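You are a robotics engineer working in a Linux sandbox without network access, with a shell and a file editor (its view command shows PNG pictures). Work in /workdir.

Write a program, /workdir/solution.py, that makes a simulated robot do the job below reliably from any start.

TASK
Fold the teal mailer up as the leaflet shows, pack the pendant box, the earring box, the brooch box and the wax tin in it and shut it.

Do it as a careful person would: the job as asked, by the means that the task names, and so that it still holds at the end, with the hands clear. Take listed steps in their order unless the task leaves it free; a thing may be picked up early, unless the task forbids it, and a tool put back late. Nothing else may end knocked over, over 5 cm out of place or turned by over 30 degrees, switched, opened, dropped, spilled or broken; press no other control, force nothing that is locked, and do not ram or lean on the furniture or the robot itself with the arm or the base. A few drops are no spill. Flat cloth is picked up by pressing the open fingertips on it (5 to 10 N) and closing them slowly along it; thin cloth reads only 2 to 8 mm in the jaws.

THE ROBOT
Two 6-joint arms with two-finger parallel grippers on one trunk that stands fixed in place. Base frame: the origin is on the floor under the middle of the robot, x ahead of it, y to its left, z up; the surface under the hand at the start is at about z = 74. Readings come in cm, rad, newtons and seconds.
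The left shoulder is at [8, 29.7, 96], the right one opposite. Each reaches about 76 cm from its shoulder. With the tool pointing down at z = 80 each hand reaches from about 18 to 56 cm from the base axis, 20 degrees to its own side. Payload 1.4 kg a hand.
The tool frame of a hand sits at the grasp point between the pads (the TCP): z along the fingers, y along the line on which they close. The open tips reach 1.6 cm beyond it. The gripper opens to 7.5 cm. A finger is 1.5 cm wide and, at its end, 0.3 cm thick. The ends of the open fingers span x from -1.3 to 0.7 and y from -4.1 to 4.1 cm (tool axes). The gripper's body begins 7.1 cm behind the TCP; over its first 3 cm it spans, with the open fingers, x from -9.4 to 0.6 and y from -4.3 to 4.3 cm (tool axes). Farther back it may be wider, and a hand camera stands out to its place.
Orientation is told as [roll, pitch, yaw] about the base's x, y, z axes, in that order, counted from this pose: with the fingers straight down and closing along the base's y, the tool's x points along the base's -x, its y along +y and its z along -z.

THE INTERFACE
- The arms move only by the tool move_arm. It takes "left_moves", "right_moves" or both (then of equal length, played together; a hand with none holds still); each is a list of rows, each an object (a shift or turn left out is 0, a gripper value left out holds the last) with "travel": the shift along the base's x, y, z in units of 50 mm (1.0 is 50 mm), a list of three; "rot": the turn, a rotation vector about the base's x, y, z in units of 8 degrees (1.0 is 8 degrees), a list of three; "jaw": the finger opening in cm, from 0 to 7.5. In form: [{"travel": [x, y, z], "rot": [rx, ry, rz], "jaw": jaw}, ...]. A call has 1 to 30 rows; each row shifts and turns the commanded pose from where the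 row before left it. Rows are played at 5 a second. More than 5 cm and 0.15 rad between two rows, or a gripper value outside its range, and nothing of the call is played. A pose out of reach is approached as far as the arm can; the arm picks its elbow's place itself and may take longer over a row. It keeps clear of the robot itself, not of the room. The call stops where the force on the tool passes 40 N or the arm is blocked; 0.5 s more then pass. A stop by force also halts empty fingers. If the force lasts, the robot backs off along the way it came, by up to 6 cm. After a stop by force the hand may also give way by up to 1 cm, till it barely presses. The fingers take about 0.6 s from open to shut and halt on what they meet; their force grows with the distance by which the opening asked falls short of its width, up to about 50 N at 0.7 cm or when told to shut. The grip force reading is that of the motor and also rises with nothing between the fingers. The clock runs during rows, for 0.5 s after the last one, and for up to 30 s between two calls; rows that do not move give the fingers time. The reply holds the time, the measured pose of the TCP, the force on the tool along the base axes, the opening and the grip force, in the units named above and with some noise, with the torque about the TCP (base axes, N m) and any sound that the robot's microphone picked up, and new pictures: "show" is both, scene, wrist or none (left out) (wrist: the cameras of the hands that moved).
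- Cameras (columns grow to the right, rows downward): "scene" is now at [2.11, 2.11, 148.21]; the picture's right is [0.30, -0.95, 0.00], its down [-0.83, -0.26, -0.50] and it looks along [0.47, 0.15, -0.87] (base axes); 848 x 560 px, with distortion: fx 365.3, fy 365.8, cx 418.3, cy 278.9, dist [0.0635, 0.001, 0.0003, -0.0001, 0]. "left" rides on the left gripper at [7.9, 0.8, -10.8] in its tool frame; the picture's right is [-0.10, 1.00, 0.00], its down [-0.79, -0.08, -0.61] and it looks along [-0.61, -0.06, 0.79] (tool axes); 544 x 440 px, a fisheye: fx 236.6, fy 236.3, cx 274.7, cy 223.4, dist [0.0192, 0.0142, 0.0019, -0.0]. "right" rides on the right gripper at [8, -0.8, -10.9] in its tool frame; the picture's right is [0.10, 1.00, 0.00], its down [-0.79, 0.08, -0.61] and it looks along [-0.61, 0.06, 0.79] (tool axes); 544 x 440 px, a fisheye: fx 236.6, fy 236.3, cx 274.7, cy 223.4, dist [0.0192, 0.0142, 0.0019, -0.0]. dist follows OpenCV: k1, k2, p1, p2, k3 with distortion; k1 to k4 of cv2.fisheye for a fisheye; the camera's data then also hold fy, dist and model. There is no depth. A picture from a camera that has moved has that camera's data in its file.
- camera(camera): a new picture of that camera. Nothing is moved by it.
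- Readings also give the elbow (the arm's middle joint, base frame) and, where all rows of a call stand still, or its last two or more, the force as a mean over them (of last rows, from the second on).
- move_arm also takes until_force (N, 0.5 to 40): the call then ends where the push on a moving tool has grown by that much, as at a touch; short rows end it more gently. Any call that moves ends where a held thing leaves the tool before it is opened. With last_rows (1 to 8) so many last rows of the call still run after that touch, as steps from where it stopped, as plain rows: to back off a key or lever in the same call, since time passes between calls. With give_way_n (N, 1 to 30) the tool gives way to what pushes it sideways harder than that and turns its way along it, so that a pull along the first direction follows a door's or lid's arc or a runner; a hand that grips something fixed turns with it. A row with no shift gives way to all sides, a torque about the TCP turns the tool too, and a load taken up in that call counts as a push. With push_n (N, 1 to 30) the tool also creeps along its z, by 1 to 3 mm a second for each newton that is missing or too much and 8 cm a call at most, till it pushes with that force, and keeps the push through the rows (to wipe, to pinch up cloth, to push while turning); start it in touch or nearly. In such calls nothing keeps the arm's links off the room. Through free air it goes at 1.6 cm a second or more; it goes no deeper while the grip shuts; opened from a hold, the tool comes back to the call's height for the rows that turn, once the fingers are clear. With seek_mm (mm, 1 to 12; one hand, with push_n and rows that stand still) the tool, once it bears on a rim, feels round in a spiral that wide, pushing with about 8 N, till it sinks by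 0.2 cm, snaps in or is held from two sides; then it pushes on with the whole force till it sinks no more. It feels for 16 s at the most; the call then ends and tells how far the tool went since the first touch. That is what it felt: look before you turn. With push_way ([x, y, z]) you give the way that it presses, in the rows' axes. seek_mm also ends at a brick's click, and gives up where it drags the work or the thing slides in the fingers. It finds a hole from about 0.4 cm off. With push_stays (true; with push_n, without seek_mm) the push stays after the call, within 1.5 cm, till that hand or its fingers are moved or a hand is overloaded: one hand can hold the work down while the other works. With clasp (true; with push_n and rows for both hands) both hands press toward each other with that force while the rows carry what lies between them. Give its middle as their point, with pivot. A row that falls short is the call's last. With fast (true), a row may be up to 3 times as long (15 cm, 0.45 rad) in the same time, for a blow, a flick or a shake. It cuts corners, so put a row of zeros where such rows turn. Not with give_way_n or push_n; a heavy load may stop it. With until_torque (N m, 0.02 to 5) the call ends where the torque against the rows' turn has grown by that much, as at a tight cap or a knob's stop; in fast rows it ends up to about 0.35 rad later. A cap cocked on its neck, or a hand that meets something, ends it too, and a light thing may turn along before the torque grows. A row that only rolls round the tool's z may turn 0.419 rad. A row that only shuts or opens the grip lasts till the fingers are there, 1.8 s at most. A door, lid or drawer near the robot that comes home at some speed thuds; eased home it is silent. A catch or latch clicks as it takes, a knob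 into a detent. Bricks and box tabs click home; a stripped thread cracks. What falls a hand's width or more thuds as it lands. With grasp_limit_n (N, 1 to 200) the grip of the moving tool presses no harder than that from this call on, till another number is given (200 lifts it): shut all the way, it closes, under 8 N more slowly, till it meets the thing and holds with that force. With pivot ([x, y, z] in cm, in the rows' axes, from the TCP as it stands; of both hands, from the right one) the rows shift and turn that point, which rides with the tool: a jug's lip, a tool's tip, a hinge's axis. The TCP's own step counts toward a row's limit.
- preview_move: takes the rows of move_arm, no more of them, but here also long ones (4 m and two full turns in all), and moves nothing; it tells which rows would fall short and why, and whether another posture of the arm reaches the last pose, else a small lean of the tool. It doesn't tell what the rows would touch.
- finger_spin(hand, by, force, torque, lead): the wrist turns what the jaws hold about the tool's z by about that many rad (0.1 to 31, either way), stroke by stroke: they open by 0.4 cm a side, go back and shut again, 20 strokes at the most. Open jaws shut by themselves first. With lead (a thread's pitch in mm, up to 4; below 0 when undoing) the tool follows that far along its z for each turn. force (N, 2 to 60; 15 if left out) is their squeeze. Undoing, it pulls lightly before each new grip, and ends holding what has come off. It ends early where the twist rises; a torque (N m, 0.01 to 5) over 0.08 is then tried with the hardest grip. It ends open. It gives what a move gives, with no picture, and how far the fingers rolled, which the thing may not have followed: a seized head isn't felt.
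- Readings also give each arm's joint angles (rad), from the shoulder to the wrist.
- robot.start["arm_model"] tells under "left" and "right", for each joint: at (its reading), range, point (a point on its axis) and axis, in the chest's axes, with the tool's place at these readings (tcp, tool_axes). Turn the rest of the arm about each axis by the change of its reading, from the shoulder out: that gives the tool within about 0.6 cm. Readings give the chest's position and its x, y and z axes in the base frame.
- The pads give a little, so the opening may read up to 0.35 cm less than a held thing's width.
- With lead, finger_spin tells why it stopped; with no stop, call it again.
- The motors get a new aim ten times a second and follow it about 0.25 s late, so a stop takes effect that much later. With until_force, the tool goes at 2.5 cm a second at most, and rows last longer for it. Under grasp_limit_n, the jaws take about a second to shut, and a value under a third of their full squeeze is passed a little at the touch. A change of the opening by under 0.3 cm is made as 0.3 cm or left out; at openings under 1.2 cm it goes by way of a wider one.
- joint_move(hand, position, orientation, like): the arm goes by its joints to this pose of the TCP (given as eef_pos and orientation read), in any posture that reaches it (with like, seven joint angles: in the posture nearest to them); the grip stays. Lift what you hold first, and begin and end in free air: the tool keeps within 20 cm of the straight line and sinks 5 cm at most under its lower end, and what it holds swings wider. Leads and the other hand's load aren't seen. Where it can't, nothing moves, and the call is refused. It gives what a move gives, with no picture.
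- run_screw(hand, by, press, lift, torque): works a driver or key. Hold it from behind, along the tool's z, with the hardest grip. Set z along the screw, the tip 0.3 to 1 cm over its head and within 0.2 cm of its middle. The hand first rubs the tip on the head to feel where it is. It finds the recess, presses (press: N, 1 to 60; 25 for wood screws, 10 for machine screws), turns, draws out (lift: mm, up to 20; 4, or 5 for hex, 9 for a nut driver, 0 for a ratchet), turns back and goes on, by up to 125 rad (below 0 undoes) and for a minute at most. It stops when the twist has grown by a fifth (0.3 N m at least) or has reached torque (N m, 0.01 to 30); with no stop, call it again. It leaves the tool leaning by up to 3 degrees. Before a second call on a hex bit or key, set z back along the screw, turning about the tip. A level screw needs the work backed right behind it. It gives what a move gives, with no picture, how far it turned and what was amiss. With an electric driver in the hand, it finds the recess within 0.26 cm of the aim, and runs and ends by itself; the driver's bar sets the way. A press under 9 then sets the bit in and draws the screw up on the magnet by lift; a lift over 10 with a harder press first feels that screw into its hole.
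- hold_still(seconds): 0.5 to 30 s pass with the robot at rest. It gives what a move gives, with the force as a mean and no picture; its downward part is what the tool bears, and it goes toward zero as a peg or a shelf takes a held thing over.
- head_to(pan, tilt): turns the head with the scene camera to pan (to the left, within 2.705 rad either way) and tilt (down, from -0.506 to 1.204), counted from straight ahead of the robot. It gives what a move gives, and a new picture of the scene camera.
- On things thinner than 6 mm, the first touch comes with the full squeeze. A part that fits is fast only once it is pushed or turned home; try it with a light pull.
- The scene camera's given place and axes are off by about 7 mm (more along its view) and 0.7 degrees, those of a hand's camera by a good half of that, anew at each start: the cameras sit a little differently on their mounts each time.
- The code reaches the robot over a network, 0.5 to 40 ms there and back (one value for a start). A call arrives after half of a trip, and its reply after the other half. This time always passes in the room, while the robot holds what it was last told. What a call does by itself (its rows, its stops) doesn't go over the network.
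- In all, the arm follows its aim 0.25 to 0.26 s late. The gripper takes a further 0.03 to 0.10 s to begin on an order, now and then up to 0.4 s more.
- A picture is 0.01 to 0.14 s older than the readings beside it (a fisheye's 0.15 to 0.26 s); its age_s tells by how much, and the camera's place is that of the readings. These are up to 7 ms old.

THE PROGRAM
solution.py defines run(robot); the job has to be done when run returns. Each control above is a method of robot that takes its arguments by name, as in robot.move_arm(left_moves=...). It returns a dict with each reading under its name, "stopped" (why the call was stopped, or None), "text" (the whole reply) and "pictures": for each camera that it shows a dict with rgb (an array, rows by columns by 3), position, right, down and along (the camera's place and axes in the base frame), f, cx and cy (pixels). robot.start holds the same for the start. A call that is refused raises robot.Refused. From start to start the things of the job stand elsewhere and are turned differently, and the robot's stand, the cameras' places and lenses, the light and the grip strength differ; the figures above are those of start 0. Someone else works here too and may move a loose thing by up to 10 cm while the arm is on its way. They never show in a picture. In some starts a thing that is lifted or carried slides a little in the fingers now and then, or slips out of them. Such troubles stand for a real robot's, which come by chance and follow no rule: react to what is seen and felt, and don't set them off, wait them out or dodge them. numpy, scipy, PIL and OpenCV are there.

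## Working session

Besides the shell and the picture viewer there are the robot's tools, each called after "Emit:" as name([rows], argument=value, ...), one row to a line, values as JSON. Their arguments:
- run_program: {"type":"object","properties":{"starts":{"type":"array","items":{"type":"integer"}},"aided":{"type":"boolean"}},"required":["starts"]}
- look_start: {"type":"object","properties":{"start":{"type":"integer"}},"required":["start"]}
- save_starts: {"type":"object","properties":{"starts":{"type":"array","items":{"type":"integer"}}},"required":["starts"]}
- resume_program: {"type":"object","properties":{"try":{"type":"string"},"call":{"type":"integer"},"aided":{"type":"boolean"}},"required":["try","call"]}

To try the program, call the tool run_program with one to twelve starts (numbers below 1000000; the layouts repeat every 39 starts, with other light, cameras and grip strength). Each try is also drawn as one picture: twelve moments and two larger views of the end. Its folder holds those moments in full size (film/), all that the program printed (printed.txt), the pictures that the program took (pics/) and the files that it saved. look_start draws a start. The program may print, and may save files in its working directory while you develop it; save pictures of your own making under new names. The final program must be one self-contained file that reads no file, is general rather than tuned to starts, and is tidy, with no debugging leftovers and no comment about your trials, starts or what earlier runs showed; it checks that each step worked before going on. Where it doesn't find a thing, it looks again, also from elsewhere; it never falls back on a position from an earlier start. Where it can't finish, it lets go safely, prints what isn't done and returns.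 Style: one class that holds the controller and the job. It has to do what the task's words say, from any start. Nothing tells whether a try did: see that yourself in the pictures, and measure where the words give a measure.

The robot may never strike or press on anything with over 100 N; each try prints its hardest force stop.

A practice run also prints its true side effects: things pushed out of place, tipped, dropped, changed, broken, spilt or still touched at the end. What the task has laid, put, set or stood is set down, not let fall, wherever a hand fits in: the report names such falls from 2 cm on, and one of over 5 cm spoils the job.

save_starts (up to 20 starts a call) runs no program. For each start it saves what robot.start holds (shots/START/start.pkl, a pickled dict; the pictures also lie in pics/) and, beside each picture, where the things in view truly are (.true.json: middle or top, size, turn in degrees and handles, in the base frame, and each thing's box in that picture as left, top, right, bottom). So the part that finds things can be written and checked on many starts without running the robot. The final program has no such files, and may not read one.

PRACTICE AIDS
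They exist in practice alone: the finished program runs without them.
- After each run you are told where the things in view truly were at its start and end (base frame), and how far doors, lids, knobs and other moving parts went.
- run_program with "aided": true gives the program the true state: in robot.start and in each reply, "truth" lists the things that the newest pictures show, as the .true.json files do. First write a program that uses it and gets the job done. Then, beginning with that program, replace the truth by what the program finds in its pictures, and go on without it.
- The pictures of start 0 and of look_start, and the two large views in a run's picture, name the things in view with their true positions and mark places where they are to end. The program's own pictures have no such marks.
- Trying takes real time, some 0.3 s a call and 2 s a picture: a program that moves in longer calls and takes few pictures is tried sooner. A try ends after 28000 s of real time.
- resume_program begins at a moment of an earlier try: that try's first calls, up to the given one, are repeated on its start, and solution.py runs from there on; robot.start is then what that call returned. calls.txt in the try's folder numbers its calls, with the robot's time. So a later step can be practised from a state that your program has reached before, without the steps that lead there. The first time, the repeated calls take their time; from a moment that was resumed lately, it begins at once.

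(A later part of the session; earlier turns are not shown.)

```bash
cd /workdir/dev; cat p6_fold.py; cat devtail.py; cat e7.py; cat d.sh mk.sh
```

```text
    # ---- folding ----

    def prise(self, hand, edge, out, length, axes, tilt, start=-3.5):
        """Bends a flat panel of that length up at its edge, so that a finger fits under it.

        One fingertip stands behind the crease and the other on the table beyond the edge. The jaws
        nip the edge and go on closing, while the hand rocks over the standing finger. Tells whether
        they held it to the end.
        """
        out = np.array([*out, 0.0])
        wide, gap = min(7.5, length + 2.3), length + 0.8

        def rock(angle, gap, reach, jaw, height=CARD - 0.05, force=(0, 0, 0)):
            finger = [0.2 - 0.5 * np.clip(10 * axes[2, 0], -1, 1), -np.sign(axes[:, 1] @ out) * gap / 2, 1.6]
            tilted = spin(np.cross(out, [0, 0, 1]) * np.radians(angle)) @ axes
            return self.to_base(hand, [*edge, height] - reach * out, tilted, jaw, force, finger)

        self.travel(hand, rock(start, wide, wide - 0.5, wide, 1.3), 4)
        push = self.bear(hand, lambda push: rock(start, wide, wide - 0.5, wide, force=[0, 0, -push]), 23)
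        force = [0, 0, -push - 1] - 4 * out
        self.follow(hand, [rock(start, wide - 0.7, wide - 0.6, length - 0.3, force=force)], 0.5, grasp_limit_n=7.5)
        poses = []
        for angle in np.linspace(max(0, start), tilt, 4):
            reach = length + gap * cos(angle) - np.sqrt(length**2 - (gap * sin(angle))**2)
            poses.append(rock(angle, gap, reach, None, force=force))
        self.follow(hand, poses, 0.45)
        self.wait(0.5)
        self.note(hand)
        held = self.reading[f'{hand}_finger_gap'] > length
        self.follow(hand, [rock(tilt, gap, reach, gap + 1.2, 0.6), rock(tilt / 2, gap, reach, gap + 1.2, 2.5)], 1)
        return held

    def note(self, hand):
        pass

    def sweep(self, hand, crease, behind, angles, finger=TIP, step=1.2):
        """Pushes a panel round its crease; behind gives the hand's stop for each angle."""
        self.stroke(hand, [behind(angle) for angle in angles], step, finger)

    def raise_back(self, hand):
        """Lifts the lid by its wing and folds the back wall far over, so that it stays upright."""
        def behind(angle, v=None):
            v = v or np.interp(angle, [0, 10, 25], [8.7, 8.4, 6.5])
            flat = lean(np.interp(angle, [0, 15, 60, 120, 160], [65, 78, 78, 68, 55]), np.interp(angle, [0, 60, 140], [22, 16, 5]))
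            axes = flat @ rz(np.interp(angle, [0, 20, 140], [0, 12, 100]))
            return [5.15 + 11.5 * cos(angle) + 0.15 * sin(angle), v, 0.25 + 11.5 * sin(angle)], axes

        other, finger = OTHER[hand], np.array([0.6, 3.75, 1.6])
        self.hold_down(other, 0, 6, lean(35, 0, -90), 20)
        self.reach(hand, *behind(0, 13.2), 7.5, 4, finger)
        self.sweep(hand, 'back', behind, [0, 5, 10, 17, 25, 40, 55, 70, 80], finger)
        self.sweep(hand, 'back', behind, [65, 50, 38], finger, 2)
        self.hold_down(other, -2, 11, lean(40, 10), 21, 3)
        self.sweep(hand, 'back', behind, [50, 65, 80, 95, 110, 125, 140, 148, 154], finger)
        self.wait(5)
        self.sweep(hand, 'back', behind, [140, 125, 110, 95, 76], finger, 1.5)
        self.angles['back'] = 82
        self.stroke(hand, [behind(76, 15)], 2, finger)

    def raise_front(self, hand):
        """Gets under the front wall's edge and folds the wall far over, so that it stays upright."""
        def pressed(angle, force=3.3):
            reach = np.interp(angle, [0, 40, 90], [4.7, 4.5, 4.2])
            along, across = np.array([-cos(angle), 0, sin(angle)]), np.array([sin(angle), 0, cos(angle)])
            late = np.interp(angle, [20, 120], [0, 1])
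            return ([-5.15, 2.5, 0.15] + reach * along - 0.3 * across, lean(12 + 10 * late, 29 + 19 * late, -90 - 15 * late),
                    0, force * across * np.interp(angle, [8, 30, 135, 145], [0, 1, 1, 1.8]))

        axes = pressed(0)[1]
        self.hold_down(OTHER[hand], 0.9, 2.8, lean(43, 8, -90), 23)
        self.reach(hand, [-11.5, 2.5, 1.2], axes, 0, 4)
        self.stroke(hand, [([-11, 2.5, 0.5], axes), ([-10.2, 2.5, 0.5], axes)], 0.7)
        self.sweep(hand, 'front', pressed, [8, 20, 35, 50, 65, 80, 95, 110, 125, 135, 145], step=0.8)
        self.wait(5)
        self.sweep(hand, 'front', lambda angle: pressed(angle, 0), [130, 110, 90, 70], step=1.2)
        self.angles['front'] = 82
        self.stroke(hand, [(pressed(70)[0] + [-1, 0, 3], pressed(70)[1])], 2)

    def fold_ear(self, hand, wall):
        """Folds an ear far in, so that it stays inside the side wall. A low push spares the wall's own crease."""
        ear, sign = f'{hand} {wall} ear', 1 if wall == 'back' else -1
        rot, shift = fold(self.angles)[wall]

        def pressed(angle, force=1.1, reach=None):
            reach = reach or np.interp(angle, [0, 60], [4.0, 3.7])
            along, across = np.array([0, cos(angle), sin(angle)]), np.array([0, -sin(angle), cos(angle)])
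            late = np.interp(angle, [30, 120], [0, 1])
            axes = lean(45, 27 - 10 * late, -108 - 12 * late) if wall == 'back' else lean(42, 0, -90 + 20 * late)
            low = np.interp(angle, [60, 135], [1.6, 1.0])
            return (rot @ ([sign * (5.15 + low), 8.5, 0.15] + reach * along - 0.3 * across) + shift, axes,
                    0, force * rot @ across * np.interp(angle, [0, 20], [0, 1]))

        self.reach(hand, *pressed(-15, 0, 7.5)[:3], 7)
        self.sweep(hand, ear, pressed, [-25, 0, 20, 40, 60, 80, 100, 120, 134], step=0.8)
        self.wait(5)
        self.sweep(hand, ear, lambda angle: pressed(angle, 0), [120, 100, 65])
        self.angles[ear] = 82
        self.stroke(hand, [(pressed(65)[0] + [0, 4, 2], pressed(65)[1])], 2)

    def roll_side(self, hand, Z=0, F=1.5):
        """Lifts a side wall, rolls its inner wall over the ears and squeezes it until the tab clicks.

        The shut fingers bend the wall over. Then they open, and one backs it while the other tucks it in.
        """
        def stop(v, z, out, gap=0.0, force=0.0, ahead=30, jaw=None):
            point = np.array([-0.7, v + gap / 2 * cos(out), z - gap / 2 * sin(out)])
            return point, lean(out, ahead), gap if jaw is None else jaw, [0, -force, 0]

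        self.reach(hand, *stop(21.3, 1.2, 40, ahead=15)[:3], 7)
        self.stroke(hand, [stop(20.8, 0.45, 40, ahead=15), stop(19.3, 0.45, 40, ahead=15), stop(19.1, 1.8, 42, 0, 0.2, 15),
                           stop(18.3, 4.0, 44, 0, 0.4, 20), stop(16.5, 6.5, 44, 0, 0.5), stop(14, 8.5, 42, 0, 0.5),
                           stop(11, 9.6, 40, 0, 0.5), stop(8, 9.7, 35, 0, 0.5)], 0.8)
        self.wait(3)
        self.note(hand)
        self.stroke(hand, [stop(12, 9.6, 40), stop(16, 8.5, 40), stop(18.5, 6, 40), stop(17, 3.2, 40)], 1.5)
        self.note(hand)
        self.stroke(hand, [stop(12.8, 3.6, 40, 0, 0.5), stop(11, 4.3, 38, 0, 1), stop(9.4, 4.8, 35, 0, F)], 0.7)
        self.note(hand)
        self.stroke(hand, [stop(9.3, 5.6, 35, 0, F), stop(9.0, 6.6 + Z / 2, 32, 0, F), stop(8.4, 7.3 + Z, 28, 0, F)], 0.4)
        self.note(hand)
        self.stroke(hand, [stop(7.7, 7.2 + Z, 20, 0, F), stop(7.1, 6.7 + Z, 10, 0, F), stop(6.8, 6.2 + Z / 2, 0, 0, F * 0.6)], 0.3)
        self.note(hand)
        self.stroke(hand, [stop(6.7, 6.2, 0, gap, 0.6, jaw=max(0, gap - 0.7)) for gap in np.arange(0.7, 3.6, 0.7)]
                    + [stop(6.7, 6.2, 0, 3.6, 0.6)], 0.6)
        self.stroke(hand, [stop(6.6, 6.0, 20, 3.6, 0.6), stop(6.5, 5.7, 20, 2.8, 1)], 0.5)
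        self.note(hand)
        self.stroke(hand, [stop(6.4, 5.0, 15, 2.8, 1), stop(6.6, 4.2, 10, 2.5, 1.2)], 0.3)
        self.note(hand)
        self.stroke(hand, [stop(7.0, 3.5, 5, 2.0, 1.5), stop(7.5, 3.0, 2, 1.5, 1.5)], 0.3)
        self.note(hand)
        self.stroke(hand, [stop(8.0, 2.6, 0, 1.0, 1.5, jaw=0)] * 5, grasp_limit_n=30)
        self.note(hand)
        self.angles.update({f'{hand} {name}': 90 for name in ('outer', 'top', 'inner', 'front ear', 'back ear')})

    def let_go_side(self, hand):
        axes = lean(0, 30)
        self.stroke(hand, [([-0.7, 8.5, 2.6], axes, 2.6)] * 3 + [([-2, 8.5, 7.5], axes, 2.6)], 1.5, grasp_limit_n=200)

import pickle, time, traceback
np.set_printoptions(precision=2, suppress=True, linewidth=200)
SHORT={'front wall':'front','back wall':'back','lid':'lid','tuck flap':'tuck'}
for _h in SIDE:
    for _a,_b in (('front ear',)*2,('back ear',)*2,('outer wall','outer'),('wall top','top'),('inner wall','inner'),('lid wing','wing')): SHORT[f'{_h} {_a}']=f'{_h} {_b}'
class Spy:
    def __init__(s,rb): s.rb=rb; s.start=rb.start; s.Refused=rb.Refused; s.n=0; s.T={}; s.fresh=set(); s.see(rb.start); s.log=[]
    def see(s,r):
        if 'truth' in r:
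            s.fresh=set()
            for t in r['truth']:
                k=t['name'].replace('teal mailer ',''); k=SHORT.get(k,k); s.T[k]=t; s.fresh.add(k)
            if 'back' not in s.fresh and {'lid','teal mailer'}<=s.fresh:
                m=s.T['teal mailer']; d=rz(-m['yaw']-90)@np.subtract(s.T['lid']['centre'],m['centre']); l=s.T['lid']['now']
                s.T['back']=dict(now=round(np.degrees(np.arctan2(d[2],d[0]-5.15)-np.arctan2(4.98*sin(l),5.32+4.98*cos(l))),1),fake=1); s.fresh.add('back')
    def __getattr__(s,k):
        f=getattr(s.rb,k)
        def g(**kw):
            r=f(**kw); s.n+=1; s.see(r)
            if k!='preview_move':
                ex=[l[:150] for l in r['text'].split('\n') if l and not l.startswith(('stops so far','t:','left_','right_','chest','head','left joints','right joints'))] if k!='camera' else []
                if ex or r['stopped']: print(f'  [{s.n}]',r['stopped'] or '',*ex)
            return r
        return g
class Dev(Job):
    KEEP=('arm','flaws','scene_flaws','aim','joints','place','angles')
    def __init__(s,robot,state=None):
        spy=Spy(robot); s.shots=[]
        if state:
            d=pickle.load(open('/workdir/runs/'+state+'.pkl','rb')); spy.n=d.pop('n'); s.push={h:FREE for h in SIDE}; s.things={}; s.leaflet=np.zeros((0,3)); s.__dict__.update(d); s.robot=spy; s.push={h:p if len(p)==6 else FREE for h,p in s.push.items()}
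        else: Job.__init__(s,spy)
    def save(s,name):
        s.wait(0.5)
        d={k:v for k,v in s.__dict__.items() if k not in('robot','shots','fit')}; d['n']=s.robot.n
        d['reading']={k:v for k,v in s.reading.items() if k not in('pictures','truth')}
        pickle.dump(d,open(name+'.pkl','wb')); print('== saved',name,'call',s.robot.n,'t',s.reading['t'])
    def A(s,*names):
        T=s.robot.T; names=names or [k for k in PANELS if k in s.robot.fresh and abs(T[k].get('now',0))>0.6]
        return ' '.join(f"{k.replace('left ','L').replace('right ','R').replace(' ear','E')}={T[k]['now'] if k in s.robot.fresh else '?'}" for k in names if k in T)
    def tplace(s):
        T=s.robot.T; m=T['teal mailer']; ang={k:T[k]['now'] for k in PANELS if k in T and 'now' in T[k]}; poses=fold(ang)
        A=[[0,0]];B=[m['centre'][:2]]
        C=s.__dict__.setdefault('CEN',{'front':(-7.82,0),'back':(7.81,0),'lid':(15.45,0),'tuck':(22.76,0),**{f'{h} {n}':(u,v*g) for h,g in SIDE.items() for n,u,v in(('outer',0,11.48),('top',0,14.47),('inner',0,17.4))}})
        for k,c in C.items():
            if k in s.robot.fresh and 'fake' not in T[k] and PANELS[k][0] in s.robot.fresh|{'floor'}: A.append((poses[k][0]@[*c,.15]+poses[k][1])[:2]); B.append(T[k]['centre'][:2])
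        A=np.array(A);B=np.array(B); a=A-A.mean(0); b=B-B.mean(0)
        yaw=np.degrees(np.arctan2((a[:,0]*b[:,1]-a[:,1]*b[:,0]).sum(),(a*b).sum())) if len(A)>2 else m['yaw']+90
        return np.r_[m['centre'][:2],yaw]
    def say(s,tag,h=None,finger=TIP):
        o=f'{tag} [{s.robot.n}]'
        if h: o+=f" at {s.where(h,finger)} F {np.round(rz(-s.place[2])@s.reading[h+'_force']*[1,SIDE[h],1])} gap {s.reading[h+'_finger_gap']}"
        print(o,s.A(),'P',s.tplace().round(1) if 'teal mailer' in s.robot.T else '')
    def note(s,h):
        if s.__dict__.get('looky'): s.snap()
        T=s.robot.T; seen=s.__dict__.setdefault('seen',{})
        ch=[k for k in PANELS if k in s.robot.fresh and 'now' in T[k] and abs(T[k]['now']-seen.get(k,0))>1.5]
        for k in ch: seen[k]=T[k]['now']
        o=OTHER[h]; hold=f" | hold {s.where(o).round(1)} {np.round(rz(-s.place[2])@s.reading[o+'_force']*[1,SIDE[o],1])}" if s.push[o].any() and s.__dict__.get('verbose') else ''
        m=T['teal mailer']; pl=(*m['centre'][:2],m['yaw']+90); old=s.__dict__.get('pl',(0,0,0)); pl=s.__dict__.update(pl=pl) or pl if np.abs(np.subtract(pl,old)*[1,1,.15]).max()>.25 else ()
        print(f"  [{s.robot.n}] {h[0]} {s.where(h).round(1)} g{s.reading[h+'_finger_gap']:.1f}/{s.reading[h+'_gripper_force']:.0f}",s.A(*ch) if ch else '',hold,*pl)
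    def sync(s):
        s.snap()
        if 'off' not in s.__dict__: s.off=s.place-s.tplace()
        s.place=s.tplace()+s.off
        for k in s.angles:
            if k in s.robot.fresh: s.angles[k]=s.robot.T[k]['now']
    def shot(s,name,cam='scene'):
        p=s.snap(cam); q={k:v for k,v in p.items() if k not in('teal','wood','card')}
        pickle.dump(dict(pic=q,T={k:s.robot.T[k] for k in s.robot.fresh},place=s.place,angles=dict(s.angles),hands={h:s.hand_pose(h) for h in SIDE}),open(f'shot_{name}.pkl','wb')); return p
    def sweep(s,h,crease,behind,angles,finger=TIP,step=1.2):
        n=s.__dict__.get('chunk',3)
        for i in range(0,len(angles),n):
            Job.sweep(s,h,crease,behind,angles[i:i+n],finger,step)
            if angles[-1]>angles[0]: s.note(h)
    def look(s,*a,**k):
        was=s.place.copy(); s.sync(); print('  look: expected',was.round(1),'is',s.place.round(1))
    def play(s,paths,**o):
        try: Job.play(s,paths,**o)
        finally:
            if s.__dict__.get('trace'):
                for h,p in paths.items():
                    t=s.forward(h,p[-1][0])[0]; print(f"   [{s.robot.n}] {h[0]} at {t.round(1)} err {(s.read_pose(h)[0]-t).round(2)} push {p[-1][2][:3].round(0)} F {s.reading[h+'_force']}")

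def guarded(f):
    def run(robot):
        try: f(robot)
        except Trouble as e:
            tb=traceback.extract_tb(e.__traceback__); print('TROUBLE',str(e)[:90],' > '.join(f'{x.name}:{x.lineno}' for x in tb[1:]))
    return run
def run(robot):
    j=Dev(robot,'039_start33/shoved'); L,R='left','right'; j.sync(); j.chunk=30
    def prise(h,name,*a):
        for start in (-3.5,0,-2.5):
            held=j.prise(h,*a,start); j.angles[name]=13; j.park(h); j.sync()
            if held or j.angles[name]>10: break
    prise(R,'front',(-10.5,4),(-1,0),5.35,lean(15,0,-90),29)
    prise(L,'left wing',(16.3,12.13),(0,1),4.5,lean(0,35,0),24)
    j.raise_back(L); j.park(); j.sync(); j.say('back')
    j.shove(np.array([41.5,0,0])); j.say('shoved'); j.save('back')
    for h in SIDE: prise(h,h+' inner',(-2.5,19.97),(0,1),5.0,lean(0,20,0),30)
    j.say('chains')
    j.raise_front(L); j.park(); j.sync(); j.say('front'); j.save('front')
    for h in SIDE:
        j.hold_down(OTHER[h],-.3,3,lean(42,4,-90),20,8)
        j.fold_ear(h,'back')
        j.fold_ear(h,'front'); j.park(); j.sync()
    j.say('ears'); j.save('ears'); j.looky=True
    for h,Z,F in ((L,0,1.5),(R,-.4,2.2)):
        j.hold_down(OTHER[h],0,5,lean(25,8,-90),20,9)
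        j.roll_side(h,Z,F); j.let_go_side(h)
        j.park(); j.note(h); j.save(h)
#!/bin/sh
# build + dry run, hiding intended finger contacts
./mk.sh $1; python dry.py "$@" 2>&1 | sed -E "s#[lr] fing/($SKIP) [-0-9.@/]*;##g" | grep -v '^[0-9]*:[a-z_>]* *$' | tail -${N:-25}
#!/bin/sh
cd /workdir/dev; cat p[0-9]_*.py > job.py; (cat job.py devtail.py $1; echo; echo "run=guarded(run)") > ../solution.py; python -c "compile(open('/workdir/solution.py').read(),'s','exec')"
```

```bash
cd /workdir/dev; cat geo.py dry.py; cat p3_cal.py p5_move.py
```

```text
import pickle,numpy as np,cv2
from job import *
from scipy.spatial import cKDTree, ConvexHull
np.set_printoptions(precision=1,suppress=True,linewidth=200)
class FR:
    start=pickle.load(open('/workdir/shots/33/start.pkl','rb'))
J=Job(FR); J.place=np.array([42.,0,0])
def hull_pts(V,ds=0.45):
    V=np.array(V,float); out=[]
    for a,b,c in V[ConvexHull(V).simplices]:
        n=int(max(np.linalg.norm(b-a),np.linalg.norm(c-a),np.linalg.norm(c-b))/ds)+1
        i,k=np.mgrid[:n+1,:n+1].reshape(2,-1); m=i+k<=n; out.append(a+np.outer(i[m]/n,b-a)+np.outer(k[m]/n,c-a))
    P=np.vstack(out); return P[np.unique(np.round(P/(ds*.7)),axis=0,return_index=True)[1]]
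def box(x,y,z): return [(a,b,c) for a in x for b in y for c in z]
PROF=[(0.7,1.6),(-0.3,1.6),(-1.2,0.6),(-3.5,-2),(-6.2,-4.2),(-9.5,-5.5),(0.7,-5.5)]
th=lambda z:0.25+(1.6-z)*0.25
def slab(p): return hull_pts([(x,y,z) for x,z in p for y in(0,th(z))],.35)
FING=np.vstack([slab([(0.7,1.6),(-.3,1.6),(-3.5,-2),(.7,-2)]),slab([(.7,-2),(-3.5,-2),(-6.2,-4.2),(.7,-4.2)]),slab([(.7,-4.2),(-6.2,-4.2),(-9.5,-5.5),(.7,-5.5)]),hull_pts(box((-9.5,.7),(0,2.0),(-5.5,-7.1)),.6)])
cyl=lambda c,r,z0,z1:[(c+r*cos(a),r*sin(a),z) for a in range(0,360,30) for z in(z0,z1)]
BODY=np.vstack([hull_pts(box((-9.4,.6),(-4.3,4.3),(-7.1,-9.3)),.7),hull_pts(cyl(-4.4,3,-9,-17),.8)])
CAM=np.vstack([hull_pts(box((6.6,9.6),(-1.4,1.4),(-9.6,-12.8)),.7),hull_pts(box((-2,7),(-.5,.5),(-11,-12)),.7)])
def sph(c,r,n=60):
    k=np.arange(n)+.5; ph=np.arccos(1-2*k/n); t=np.pi*(1+5**.5)*k
    return c+r*np.c_[np.cos(t)*np.sin(ph),np.sin(t)*np.sin(ph),np.cos(ph)]
def caps(a,b,r): return np.vstack([sph(a+(b-a)*k,r) for k in np.linspace(0,1,int(np.linalg.norm(b-a)/2)+2)])
def parts(h,pose,q=None):
    tcp,R,jaw=pose[:3]; jaw=jaw or 0; q,sp=J.inverse(h,tcp,R); _,_,P,A=J.forward(h,q)
    W=P[5]+A[5]*((P[4]-P[5])@A[5]); o=(P[4]-W)/np.linalg.norm(P[4]-W)
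    d={'fA':(FING+[0,jaw/2,0])@R.T+tcp,'fB':((FING+[0,jaw/2,0])*[1,-1,1])@R.T+tcp,'body':BODY@R.T+tcp,'cam':(CAM+[0,.8*SIDE[h],0])@R.T+tcp,
       'wrist':np.vstack([caps(W,W+o*5.5,3.2),caps(W+o*4,P[3]+o*1,3.2),caps(P[3]-A[3]*1,P[3]+A[3]*1,3.6)]),'fore':caps(P[2],P[3],3.6),'upper':caps(P[1],P[2],4.8)}
    return d,sp,q
def panel_d(X,name,poses):
    rot,sh=poses[name]; F,O=frame(J.place); L=((X-O)@F-sh)@rot; poly=PANELS[name][3]
    a=poly[None]; b=np.roll(poly,-1,0)[None]; p=L[:,None,:2]
    t=np.clip(((p-a)*(b-a)).sum(2)/((b-a)**2).sum(2),0,1); d=np.linalg.norm(p-a-t[...,None]*(b-a),axis=2).min(1)
    ins=(((a[...,1]>p[...,1])!=(b[...,1]>p[...,1]))&(p[...,0]<a[...,0]+(p[...,1]-a[...,1])*(b[...,0]-a[...,0])/(b[...,1]-a[...,1]+1e-12))).sum(1)%2==1
    return np.hypot(np.where(ins,0,d),L[:,2]-CARD/2)-CARD/2
def plate(X): return np.hypot(np.maximum(X[:,0]-16.5,0),np.maximum(np.abs(X[:,2]-84.2)-2.8,0)).min()
def both(**k):
    o={}
    for n,v in k.items():
        n=n.replace('_',' ')
        if n in PANELS: o[n]=v
        else: o['left '+n]=v; o['right '+n]=v
    return o
def check(L=None,R=None,angles={},lim=1.0,skip=(),tag=''):
    poses=fold(angles); out=[]; D={}
    for h,p in(('left',L),('right',R)):
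        if p is None: continue
        d,sp,q=parts(h,p); D[h]=d; s=f'{h[0].upper()}: spare {sp:.2f}'
        for k in('fA','fB','body','cam','wrist'):
            z=d[k][:,2].min()-TABLE
            if z<lim and k[0]!='f': s+=f' {k}/table {z:.1f}'
            if plate(d[k])<2.5: s+=f' {k}/plate {plate(d[k]):.1f}'
        for n in PANELS:
            if n in skip: continue
            c=min((panel_d(d[k],n,poses).min(),k) for k in('fA','fB','body','cam','wrist'))
            if c[0]<lim: s+=f' {c[1]}/{n} {c[0]:.1f}'
        out.append(s)
    if len(D)==2:
        t={k:cKDTree(v) for k,v in D['right'].items()}
        c=min((t[b].query(D['left'][a][::2])[0].min(),a,b) for a in D['left'] for b in t); out.append('LR %.1f %s/%s'%c)
    print(tag,' | '.join(out)); return D
def view(D,angles,size=430,c=(2,0,7),sc=9):
    F,O=frame(J.place); poses=fold(angles); ims=[]
    for Rv in(np.array([[0,-1,0],[-1,0,0],[0,0,1.]]),np.array([[0,-1,0],[0,0,-1],[-1,0,0.]]),np.array([[-1,0,0],[0,0,-1],[0,1,0.]])):
        im=np.full((size,size,3),255,np.uint8); pr=lambda X:(((X-c)@Rv.T)[:,:2]*sc+size/2).astype(np.int32)
        for h,col in(('left',(200,60,60)),('right',(60,60,200))):
            for k,X in D.get(h,{}).items():
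                for p in pr((X-O)@F): cv2.circle(im,tuple(map(int,p)),0,col if k[0]!='f' or k=='fore' else (0,0,0))
        for n in PANELS:
            rot,sh=poses[n]; cv2.polylines(im,[pr(np.c_[PANELS[n][3],np.full(len(PANELS[n][3]),CARD/2)]@rot.T+sh)],True,(0,150,0),1)
        ims.append(im)
    return np.hstack(ims)
def P(h,pt,R,jaw=0,finger=TIP): return J.to_base(h,np.array(pt,float),R,jaw,finger=finger)

def clear(h,pose,angles,skip=(),other=None,sub=3):
    "smallest clearance and its name"
    q,sp=J.inverse(h,pose[0],pose[1])
    if sp<0.06: return (-9,'reach')
    d=parts(h,pose)[0]; poses=fold(angles); out=[]
    F=np.vstack([d['fA'][::sub],d['fB'][::sub]]); B=np.vstack([d[k][::sub] for k in('body','cam','wrist')])
    out.append((B[:,2].min()-TABLE-.5,'table')); out.append((plate(B)-1.5,'plate'))
    for n in PANELS:
        out.append((panel_d(B,n,poses).min()-.5,'B/'+n))
        if n not in skip and n!='floor': out.append((panel_d(F,n,poses).min(),'F/'+n))
    if other is not None: out.append((other.query(np.vstack([F,B,d['fore'][::3]]),distance_upper_bound=9)[0].min()-1.5,'LR'))
    c=min(out); return round(float(c[0]),1),c[1]
def tree(h,pose): return cKDTree(np.vstack(list(parts(h,pose)[0].values())))
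# offline dry run: python dry.py eN.py [x y yaw]
import sys,pickle,numpy as np
sys.path.insert(0,'/workdir/dev')
import geo; from geo import *
import job
LOG=[]
class Dev(Job):
    def __init__(s,robot=None,state=None):
        Job.__init__(s,FR); s.n=0; s.jaw={h:0 for h in SIDE}; s.place=np.array([float(a) for a in sys.argv[2:5]] or [42.6,2.5,5.4])
        if state:
            d=pickle.load(open('/workdir/runs/'+state+'.pkl','rb')); d.pop('n'); keep=dict(d); s.__dict__.update(keep)
            s.push={h:p if len(p)==6 else FREE for h,p in s.push.items()}
            for h in SIDE: s.jaw[h]=s.reading[h+'_finger_gap']
        s.reading=dict(s.reading); s.__dict__.setdefault('things',{}); s.__dict__.setdefault('leaflet',np.zeros((0,3))); s.robot=s; s.T={}; s.last=None; s.start=FR.start
    def head_to(s,**k): return s.reading
    def play(s,paths,**o):
        geo.J.place=s.place; geo.J.flaws=s.flaws; geo.J.arm=s.arm; worst={}; n=max(len(p) for p in paths.values()); s.n+=1; poses=fold(s.angles); cache={}
        for k in range(n):
            for h,p in paths.items():
                q,jaw,s.push[h]=p[min(k,len(p)-1)]; s.joints[h]=q; s.jaw[h]=s.jaw[h] if jaw is None else jaw
                t,R=s.forward(h,q)[:2]
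                if np.linalg.norm(t-s.aim[h][0])>4.9 or np.linalg.norm(turn_between(s.aim[h][1],R))>.149: worst['ROW '+h]=(-1,k)
                s.aim[h]=(t,R)
            if k%max(1,n//7) and k!=n-1: continue
            D={}
            for h in SIDE:
                if h in paths or h not in cache: cache[h]=parts(h,(*s.true_pose(h,s.joints[h]),s.jaw[h]))[0]
                D[h]=cache[h]
            def note(key,v,lim):
                if v<lim and v<worst.get(key,(9,))[0]: worst[key]=(v,k)
            t={b:cKDTree(v) for b,v in D['right'].items()}
            c=min((t[b].query(D['left'][a][::3],distance_upper_bound=4)[0].min(),a,b) for a in D['left'] for b in t); note(f'LR {c[1]}/{c[2]}',c[0],2.6)
            for h in SIDE:
                q=s.joints[h]; r=s.arm[h]['range']; note(h[0]+' spare*10',10*min((q-r[:,0]).min(),(r[:,1]-q).min()),.6)
                for p in('fA','fB','body','cam','wrist'):
                    X=D[h][p]
                    if p[0]!='f': note(f'{h[0]} {p}/table',X[:,2].min()-TABLE,1.2)
                    note(f'{h[0]} {p}/plate',plate(X),2.5)
                    for nm in PANELS:
                        if any(abs(s.angles.get(x,0))>5 for x in(nm,PANELS[nm][0],'back' if nm in('tuck','left wing','right wing') else nm)) or p[0]!='f':
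                            note(f'{h[0]} {p if p[0]!="f" else "fing"}/{nm}',panel_d(X[::2],nm,poses).min(),.4 if p[0]=='f' else 1)
        for h in SIDE:
            t,R=s.forward(h,s.joints[h])[:2]; s.reading[h+'_eef_pos']=t; s.reading[h+'_orientation']=Rotation.from_matrix(R@DOWN).as_euler('xyz'); s.reading[h+'_joint angles']=np.insert(s.joints[h],2,0); s.reading[h+'_finger_gap']=s.jaw[h] if 'grasp_limit_n' not in o or s.jaw[h]>0 else 6.1
        for h in SIDE: s.reading[h+'_force']=-1.3*s.push[h][:3]
        s.D=D
        worst={k:v for k,v in worst.items() if not k.endswith('fing/'+str(s.__dict__.get('crease')))}
        if s.__dict__.get('quiet'): worst={k:v for k,v in worst.items() if k.split('/')[-1] not in PANELS}
        import traceback; st=traceback.extract_stack(); top=[f for f in st if f.name=='run'][0]
        fr=[f for f in st if f.name not in('play','stroke','travel','<module>','reach','follow','sweep','run')]
        key=f'{top.lineno}:'+'>'.join(f.name for f in fr[:2])
        if not LOG or LOG[-1][0]!=key: LOG.append((key,{}))
        ang=s.angles.get(s.__dict__.get('crease'),'')
        for a,v in worst.items():
            if v[0]<LOG[-1][1].get(a,(9,))[0]: LOG[-1][1][a]=(v[0],f'{fr[-1].lineno if fr else 0}/{ang:.0f}' if ang!='' else '')
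        return True
    def sweep(s,h,crease,behind,angles,finger=TIP,step=1.2):
        s.crease=crease
        for a in angles:
            s.quiet=True; Job.sweep(s,h,crease,behind,[a],finger,step); s.quiet=False
            s.angles[crease]=max(0,min(a,140))
            if crease.endswith('side'):
                del s.angles[crease]; o=np.interp(a,[14,30,120],[0,1,90]); t=np.interp(a,[14,30,120,140,210],[1,7,7,19,88]); s.crease=h+' inner'; s.angles.update({h+' outer':o,h+' top':t,h+' inner':a-o-t})
            s.play({h:[(s.joints[h],None,s.push[h])]})
    def pusher(s,way,end):
        r=Job.pusher(s,way,end)
        if r: F,O=frame(s.place); print('push',r[0],((np.r_[way[1],74]-O)@F)[:2].round(1),'->',end.round(1),'tool z',r[1][0][1][:,2].round(2))
        return r
    def wait(s,t): pass
    def snap(s,*a): pass
    shot=snap
    def calibrate(s): return True
    def fit_flat(s,p,place,*a): return place,None
    def look(s,*a,**k): pass
    def save(s,n): pass
    def sync(s): pass
    def say(s,*a,**k): pass
    def A(s,*a): return ''
    def draw(s,f='/tmp/m.png'): cv2.imwrite(f,view(s.D,s.angles)[...,::-1])
g=dict(vars(job)); g.update(Dev=Dev,print=lambda *a,**k:None,DRY=True,pickle=pickle)
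exec(compile(open(sys.argv[1]).read(),sys.argv[1],'exec'),g)
try: g['run'](None); end='dry ok'
except Trouble as e: end=f'TROUBLE {e}'
for k,w in LOG:
    if w: print(k,' '.join(f'{a} {v[0]:.1f}@{v[1]};' for a,v in w.items()))
print(end)
    # ---- the cameras ----

    def eye(self, picture, flaws):
        """Where a picture was truly taken from, given the flaws of its camera and arm."""
        place, axes = picture['told']
        if picture['camera'] == 'scene':
            return place + axes @ flaws[:3], axes @ spin(np.radians(flaws[3:]))
        told_tcp, told_rot = picture['tool']
        tcp, rot = self.true_pose(picture['camera'], picture['joints'], flaws)
        return (tcp + rot @ (told_rot.T @ (place - told_tcp) + flaws[9:12]),
                rot @ spin(np.radians(flaws[12:])) @ told_rot.T @ axes)

    def snap(self, camera='scene'):
        """A new picture, with its viewpoint and with maps of how much each pixel looks like card and like wood."""
        picture = dict(self.robot.camera(camera=camera)['pictures'][camera], camera=camera)
        picture['told'] = (np.array(picture['position']),
                           upright(np.stack([picture['right'], picture['down'], picture['along']], 1)))
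        if camera != 'scene':
            picture['joints'] = self.read_joints(camera)
            picture['tool'] = self.forward(camera, picture['joints'])[:2]
        picture['eye'] = self.eye(picture, self.scene_flaws if camera == 'scene' else self.flaws[camera])
        return self.colour_maps(picture)

    @staticmethod
    def colour_maps(picture):
        sharp = picture['rgb'].astype(np.float32)
        r, g, b = cv2.split(cv2.GaussianBlur(sharp, (0, 0), 0.8))
        total = r + g + b + 25
        picture['teal'], picture['wood'] = ((g + b) / 2 - r) / total, (r - b) / total
        wood = picture['wood'] > 0.1
        ratio = np.median((g + b)[wood] / (r[wood] + 0.1)) if wood.any() else 1.3
        picture['card'] = sharp[..., 1] + sharp[..., 2] - ratio * sharp[..., 0]
        return picture

    @staticmethod
    def find_edges(picture, points, outward, reach, eye=None):
        """Looks for the step from card to table near each point. Gives its pixel, its normal and whether it is there."""
        pixels = project(picture, points, eye)
        normals = project(picture, points + 0.05 * outward, eye) - pixels
        along = project(picture, points + 0.05 * np.cross([0, 0, 1], outward), eye) - pixels
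        across = np.stack([along[:, 1], -along[:, 0]], 1) / np.linalg.norm(along, axis=1)[:, None]
        normals = across * np.sign((across * normals).sum(1))[:, None]
        offsets = np.arange(-reach - 4, reach + 4.01, 0.5)
        ray = pixels[:, None] + normals[:, None] * offsets[None, :, None]
        card, teal, wood = (sample(picture[key], ray) for key in ('card', 'teal', 'wood'))
        k = np.arange(8, len(offsets) - 8)
        level = (card[:, k - 5] + card[:, k - 6] + card[:, k - 7]) / 6
        step = ((teal[:, k - 5] > 0.13) & (teal[:, k - 8] > 0.13) & (teal[:, k + 5] < 0.1) & (wood[:, k + 8] > 0.06)
                & (card[:, k] >= level) & (card[:, k + 1] < level))
        found = np.where(step, offsets[k] + 0.5 * (card[:, k] - level) / np.maximum(card[:, k] - card[:, k + 1], 1e-6), 1e3)
        found = found[np.arange(len(points)), np.abs(found).argmin(1)]
        return pixels + normals * found[:, None], normals, found < 1e2

    def fit_flat(self, picture, place, free_eye=False, reaches=(12, 6, 3, 2)):
        """Fits the flat mailer's outline, by its place or by the viewpoint. Gives the place and the edges seen."""
        flat, outward = EDGE_POINT[EDGE_CUT] + [0, 0, CARD], EDGE_NORMAL[EDGE_CUT]

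        def pose(x):
            eye = (picture['eye'][0] + x[:3], spin(x[3:] / 20) @ picture['eye'][1]) if free_eye else picture['eye']
            return frame(place if free_eye else place + x * [1, 1, 3]), eye

        def misfit(x):
            (rot, origin), eye = pose(x)
            miss = ((project(picture, flat[seen] @ rot.T + origin, eye) - pixels[seen]) * normals[seen]).sum(1)
            return np.r_[miss, (x - guess) * 0.05 * reach]

        guess = np.zeros(6 if free_eye else 3)
        for reach in reaches:
            (rot, origin), eye = pose(guess)
            pixels, normals, seen = self.find_edges(picture, flat @ rot.T + origin, outward @ rot.T, reach, eye)
            fit = least_squares(misfit, guess, loss='cauchy', f_scale=max(0.4, reach / 4), max_nfev=15)
            guess = fit.x
        seen[seen] = np.abs(fit.fun[:-len(guess)]) < 1.2
        return place if free_eye else place + guess * [1, 1, 3], (flat[seen], pixels[seen], normals[seen])

    def find_flat(self, picture):
        """The flat mailer's place, wherever it lies, or None."""
        grid = np.stack(np.meshgrid(np.arange(-15, 110, 0.5), np.arange(-70, 70, 0.5), [TABLE]), -1)[:, :, 0]
        pixels = project(picture, grid)
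        view = (sample(picture['teal'], pixels) > 0.13) * 1.0 - (sample(picture['wood'], pixels) > 0.08)
        matches = []
        for turn in range(-180, 180, 5):
            shape = np.zeros((113, 113), np.uint8)
            for _, _, _, outline in PANELS.values():
                cv2.fillPoly(shape, [np.round(outline @ rz(turn)[:2, :2].T * 2 + 56).astype(np.int32)], 1)
            pattern = 2.0 * shape - cv2.dilate(shape, np.ones((7, 7), np.uint8))
            score = cv2.matchTemplate(view.astype(np.float32), pattern.astype(np.float32), cv2.TM_CCORR)
            _, best, _, (i, j) = cv2.minMaxLoc(score)
            matches.append((best / np.abs(pattern).sum(), *grid[j + 56, i + 56, :2], turn))
        score, *place = max(matches)
        place, edges = self.fit_flat(picture, np.array(place))
        return place if score > 0.5 and len(edges[0]) > 60 else None

    @staticmethod
    def find_fingertips(pictures):
        """The pixel where the shut fingers end: they are the one thing that is dark in every picture."""
        light = cv2.GaussianBlur(np.max([p['rgb'].max(2) for p in pictures], 0).astype(np.float32), (0, 0), 0.6)
        tcp, rot = pictures[0]['tool']
        column, row = project(pictures[0], tcp + rot @ [0.7, 0, 1.6], pictures[0]['told']).astype(int)
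        patch = cv2.resize(light[row - 30:row + 40, column - 30:column + 30], None, fx=4, fy=4)
        rows, columns = np.nonzero(patch < (np.percentile(patch, 3) + np.percentile(patch, 30)) / 2)
        end = rows < rows.min() + 12
        return np.array([column - 30 + (columns[end].mean() + 0.5) / 4 - 0.5, row - 30 + rows.min() / 4 - 0.5])

    def viewpoints(self, hand):
        """Poses in which the hand's camera has the mailer before it, with the hand turned in different ways."""
        rot, origin = frame(self.place)
        middle = origin + rot @ [4, 0, 0]
        poses = []
        for out, ahead, turn, height in ((0, 0, 20, 12), (0, 35, 0, 7), (45, 20, 0, 7), (35, 0, -40, 12),
                                         (40, 0, -90, 8), (10, 30, -80, 8), (-10, 10, -40, 7)):
            options = []
            for x in range(31, 50, 3):
                for y in range(-12, 28, 3):
                    tcp, axes = self.to_base(hand, [x, y, height], lean(out, ahead, turn), place=(0, 0, 0))[:2]
                    camera, along = tcp + axes @ [8, 0, -11], axes @ [-0.45, 0, 0.89]
                    seen = camera + along * (camera[2] - TABLE) / max(-along[2], 0.4)
                    options.append((np.linalg.norm(seen - middle), tcp, axes))
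            for _, tcp, axes in sorted(options, key=lambda option: option[0]):
                if self.inverse(hand, tcp, axes)[1] > 0.12:
                    poses.append((tcp, axes, 0, FREE))
                    break
        return poses

    def calibrate(self):
        """Finds the mailer, and from its outline in all cameras the flaws of the arms and cameras."""
        scene = self.snap()
        self.place = self.find_flat(scene)
        if self.place is None:
            return False
        views, tips = [], {}
        for hand in SIDE:
            pictures = []
            for pose in self.viewpoints(hand):
                self.travel(hand, pose, 7)
                self.wait(0.5)
                pictures.append(self.snap(hand))
            self.park(hand)
            tips[hand] = pictures[0], self.find_fingertips(pictures)
            views += [(p, self.fit_flat(p, self.place, True, (30, 20, 10, 5, 3, 2))[1]) for p in pictures]
        again = self.find_flat(self.snap())
        views = [(p, edges) for p, edges in views if len(edges[0]) > 90]
        if again is None or np.abs(again - self.place).max() > 0.4 or any(
                sum(p['camera'] == hand for p, _ in views) < 4 for hand in SIDE):
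            return False
        views.append((scene, self.fit_flat(scene, self.place, True)[1]))
        self.adjust(views, tips)
        return True

    def adjust(self, views, tips):
        arm_spread = [1.5, 1.5, 1.5, 2, 2, 4, 0.25, 0.25, 0.2, 0.5, 0.4, 0.6, 0.4, 0.4, 0.4]
        spread = np.r_[5, 5, 5, 0.7, 0.7, 1.2, 0.7, 0.7, 0.7, arm_spread, arm_spread]

        def split(x):
            x = x * spread
            return self.place + x[:3], {'scene': x[3:9], 'left': x[9:24], 'right': x[24:]}

        def misfit(x):
            place, flaws = split(x)
            rot, origin = frame(place)
            misses = [x]
            for picture, (points, pixels, normals) in views:
                eye = self.eye(picture, flaws[picture['camera']])
                weight = 2.0 if picture['camera'] == 'scene' else 0.25
                misses.append(weight * ((project(picture, points @ rot.T + origin, eye) - pixels) * normals).sum(1))
            for hand, (picture, pixel) in tips.items():
                tcp, axes = self.true_pose(hand, picture['joints'], flaws[hand])
                misses.append(project(picture, tcp + axes @ [0.6, 0, 1.5], self.eye(picture, flaws[hand])) - pixel)
            return np.concatenate(misses)

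        fit = least_squares(misfit, np.zeros(len(spread)), loss='soft_l1', f_scale=2, max_nfev=25)
        self.place, self.flaws = split(fit.x)
        self.scene_flaws = self.flaws.pop('scene')
        self.fit = fit


    # ---- shifting the mailer ----

    def obstacles(self):
        """Points on the leaflet and on the things that lie about."""
        points = [self.leaflet + [0, 0, z] for z in range(0, 21, 3)]
        for x, y, _ in self.things.values():
            points.append([(x + 2.6 * cos(a), y + 2.6 * sin(a), TABLE + 1.8) for a in range(0, 360, 45)])
        return np.vstack(points)

    def can_reach(self, hand, pose, obstacles):
        wrist = pose[0] - 20 * pose[1][:, 2]
        return (np.linalg.norm(wrist - self.arm[hand]['point'][1]) < 58 and not grazes(pose, obstacles, 1.2)
                and not grazes(pose, PLATE, 2.5) and self.inverse(hand, *pose[:2])[1] > 0.06)

    def pushes(self, goal):
        """Pushes at the card's edges, the most useful first: the fingertip's way, and where the mailer ends."""
        card = card_points(self.angles)
        rot, origin = frame(self.place)
        middle = card[:, :2].mean(0)
        radius = 0.9 * np.sqrt(((card[:, :2] - middle)**2).sum(1).mean())
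        low = EDGE_CUT & (card[:, 2] < 0.5)
        rim, outward = card[low, :2], EDGE_NORMAL[low, :2]
        roomy = cKDTree(card[:, :2]).query(rim + 1.2 * outward)[0] > 1.1
        beside = [cKDTree(rim).query(rim + side * outward[:, ::-1] * [1, -1])[0] < 0.3 for side in (-1, 1)]
        foot = cKDTree(np.vstack([self.obstacles()[:, :2], [[1e3, 0]]]))
        target = frame(goal)[0][:2, :2] @ middle + goal[:2]
        options = []
        for point, normal in zip(*(a[roomy & beside[0] & beside[1]][::3] for a in (rim, outward))):
            for slant in (-12, 0, 12):
                force, arm = -rz(slant)[:2, :2] @ normal, point - middle
                rate = np.degrees(arm[0] * force[1] - arm[1] * force[0]) / radius**2
                at, turn = rot[:2, :2] @ middle + origin[:2], self.place[2]
                way, crowding = [rot[:2, :2] @ (point + k * normal) + origin[:2] for k in (1.2, 0.3)], 0
                for _ in range(min(14, int(45 / (0.7 * abs(rate) + 1e-3)))):
                    at, turn = at + 0.7 * rz(turn + 0.35 * rate)[:2, :2] @ force, turn + 0.7 * rate
                    axes = rz(turn)[:2, :2]
                    way = way + [at + axes @ (arm + 0.3 * normal)]
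                    room = foot.query((card[::6, :2] - middle) @ axes.T + at)[0].min()
                    crowding += max(0, 1.5 - room)**2
                    miss = np.sum((at - target)**2) + (radius * np.radians((turn - goal[2] + 180) % 360 - 180))**2
                    options.append((np.sqrt(miss) + 3 * crowding, np.array(way), np.r_[at - axes @ middle, turn]))
        return [option[1:] for option in sorted(options, key=lambda option: option[0])]

    def pusher(self, way, end):
        """A hand and its poses for drawing a fingertip along a way on the table, or None.

        The fingers trail the wrist, since a fingertip that points ahead jams on the table.
        """
        card = card_points(self.angles)
        raised = [card[card[:, 2] > 0.5] @ rot.T + origin for rot, origin in (frame(self.place), frame(end))]
        obstacles = self.obstacles()
        heading = np.r_[way[-1] - way[1], 0] / np.linalg.norm(way[-1] - way[1])
        for hand in sorted(SIDE, key=lambda hand: -SIDE[hand] * way[:, 1].mean()):
            away = np.r_[way.mean(0) - self.arm[hand]['point'][0][:2], 0]
            bearing = np.degrees(np.arctan2(away[1], away[0]))
            for back, turn in product((0, 15, 28, 38), (0, 35, -35)):
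                tilt = 12 * heading - back * away / np.linalg.norm(away)
                axes = spin(np.radians(np.cross([0, 0, 1], tilt))) @ rz(bearing + turn) @ DOWN
                poses = [(np.r_[point, TABLE - 0.05] - axes @ lowest(axes), axes, 0, FREE) for point in way]
                if (tilt @ heading > 6 and np.linalg.norm(tilt) < 42 and not any(grazes(poses[k], raised[k], 1.5) for k in (0, -1))
                        and all(self.can_reach(hand, poses[k], obstacles) for k in (0, -1))):
                    return hand, poses
        return None

    def shove(self, goal, slack=(1.2, 2, 4)):
        """Pushes the mailer by its edges to a place."""
        for _ in range(24):
            if (np.abs((self.place - goal + 180) % 360 - 180) < slack).all():
                return
            for way, end in self.pushes(goal)[:400]:
                if (found := self.pusher(way, end)):
                    break
            else:
                break
            hand, poses = found
            self.travel(hand, (poses[0][0] + [0, 0, 1], *poses[0][1:]), 8)
            self.follow(hand, poses + [(poses[-2][0] + [0, 0, 1], *poses[-1][1:])], 0.7)
            self.place = end
            self.park(hand)
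            self.look()
        raise Trouble('the mailer could not be pushed to where it can be folded')
```

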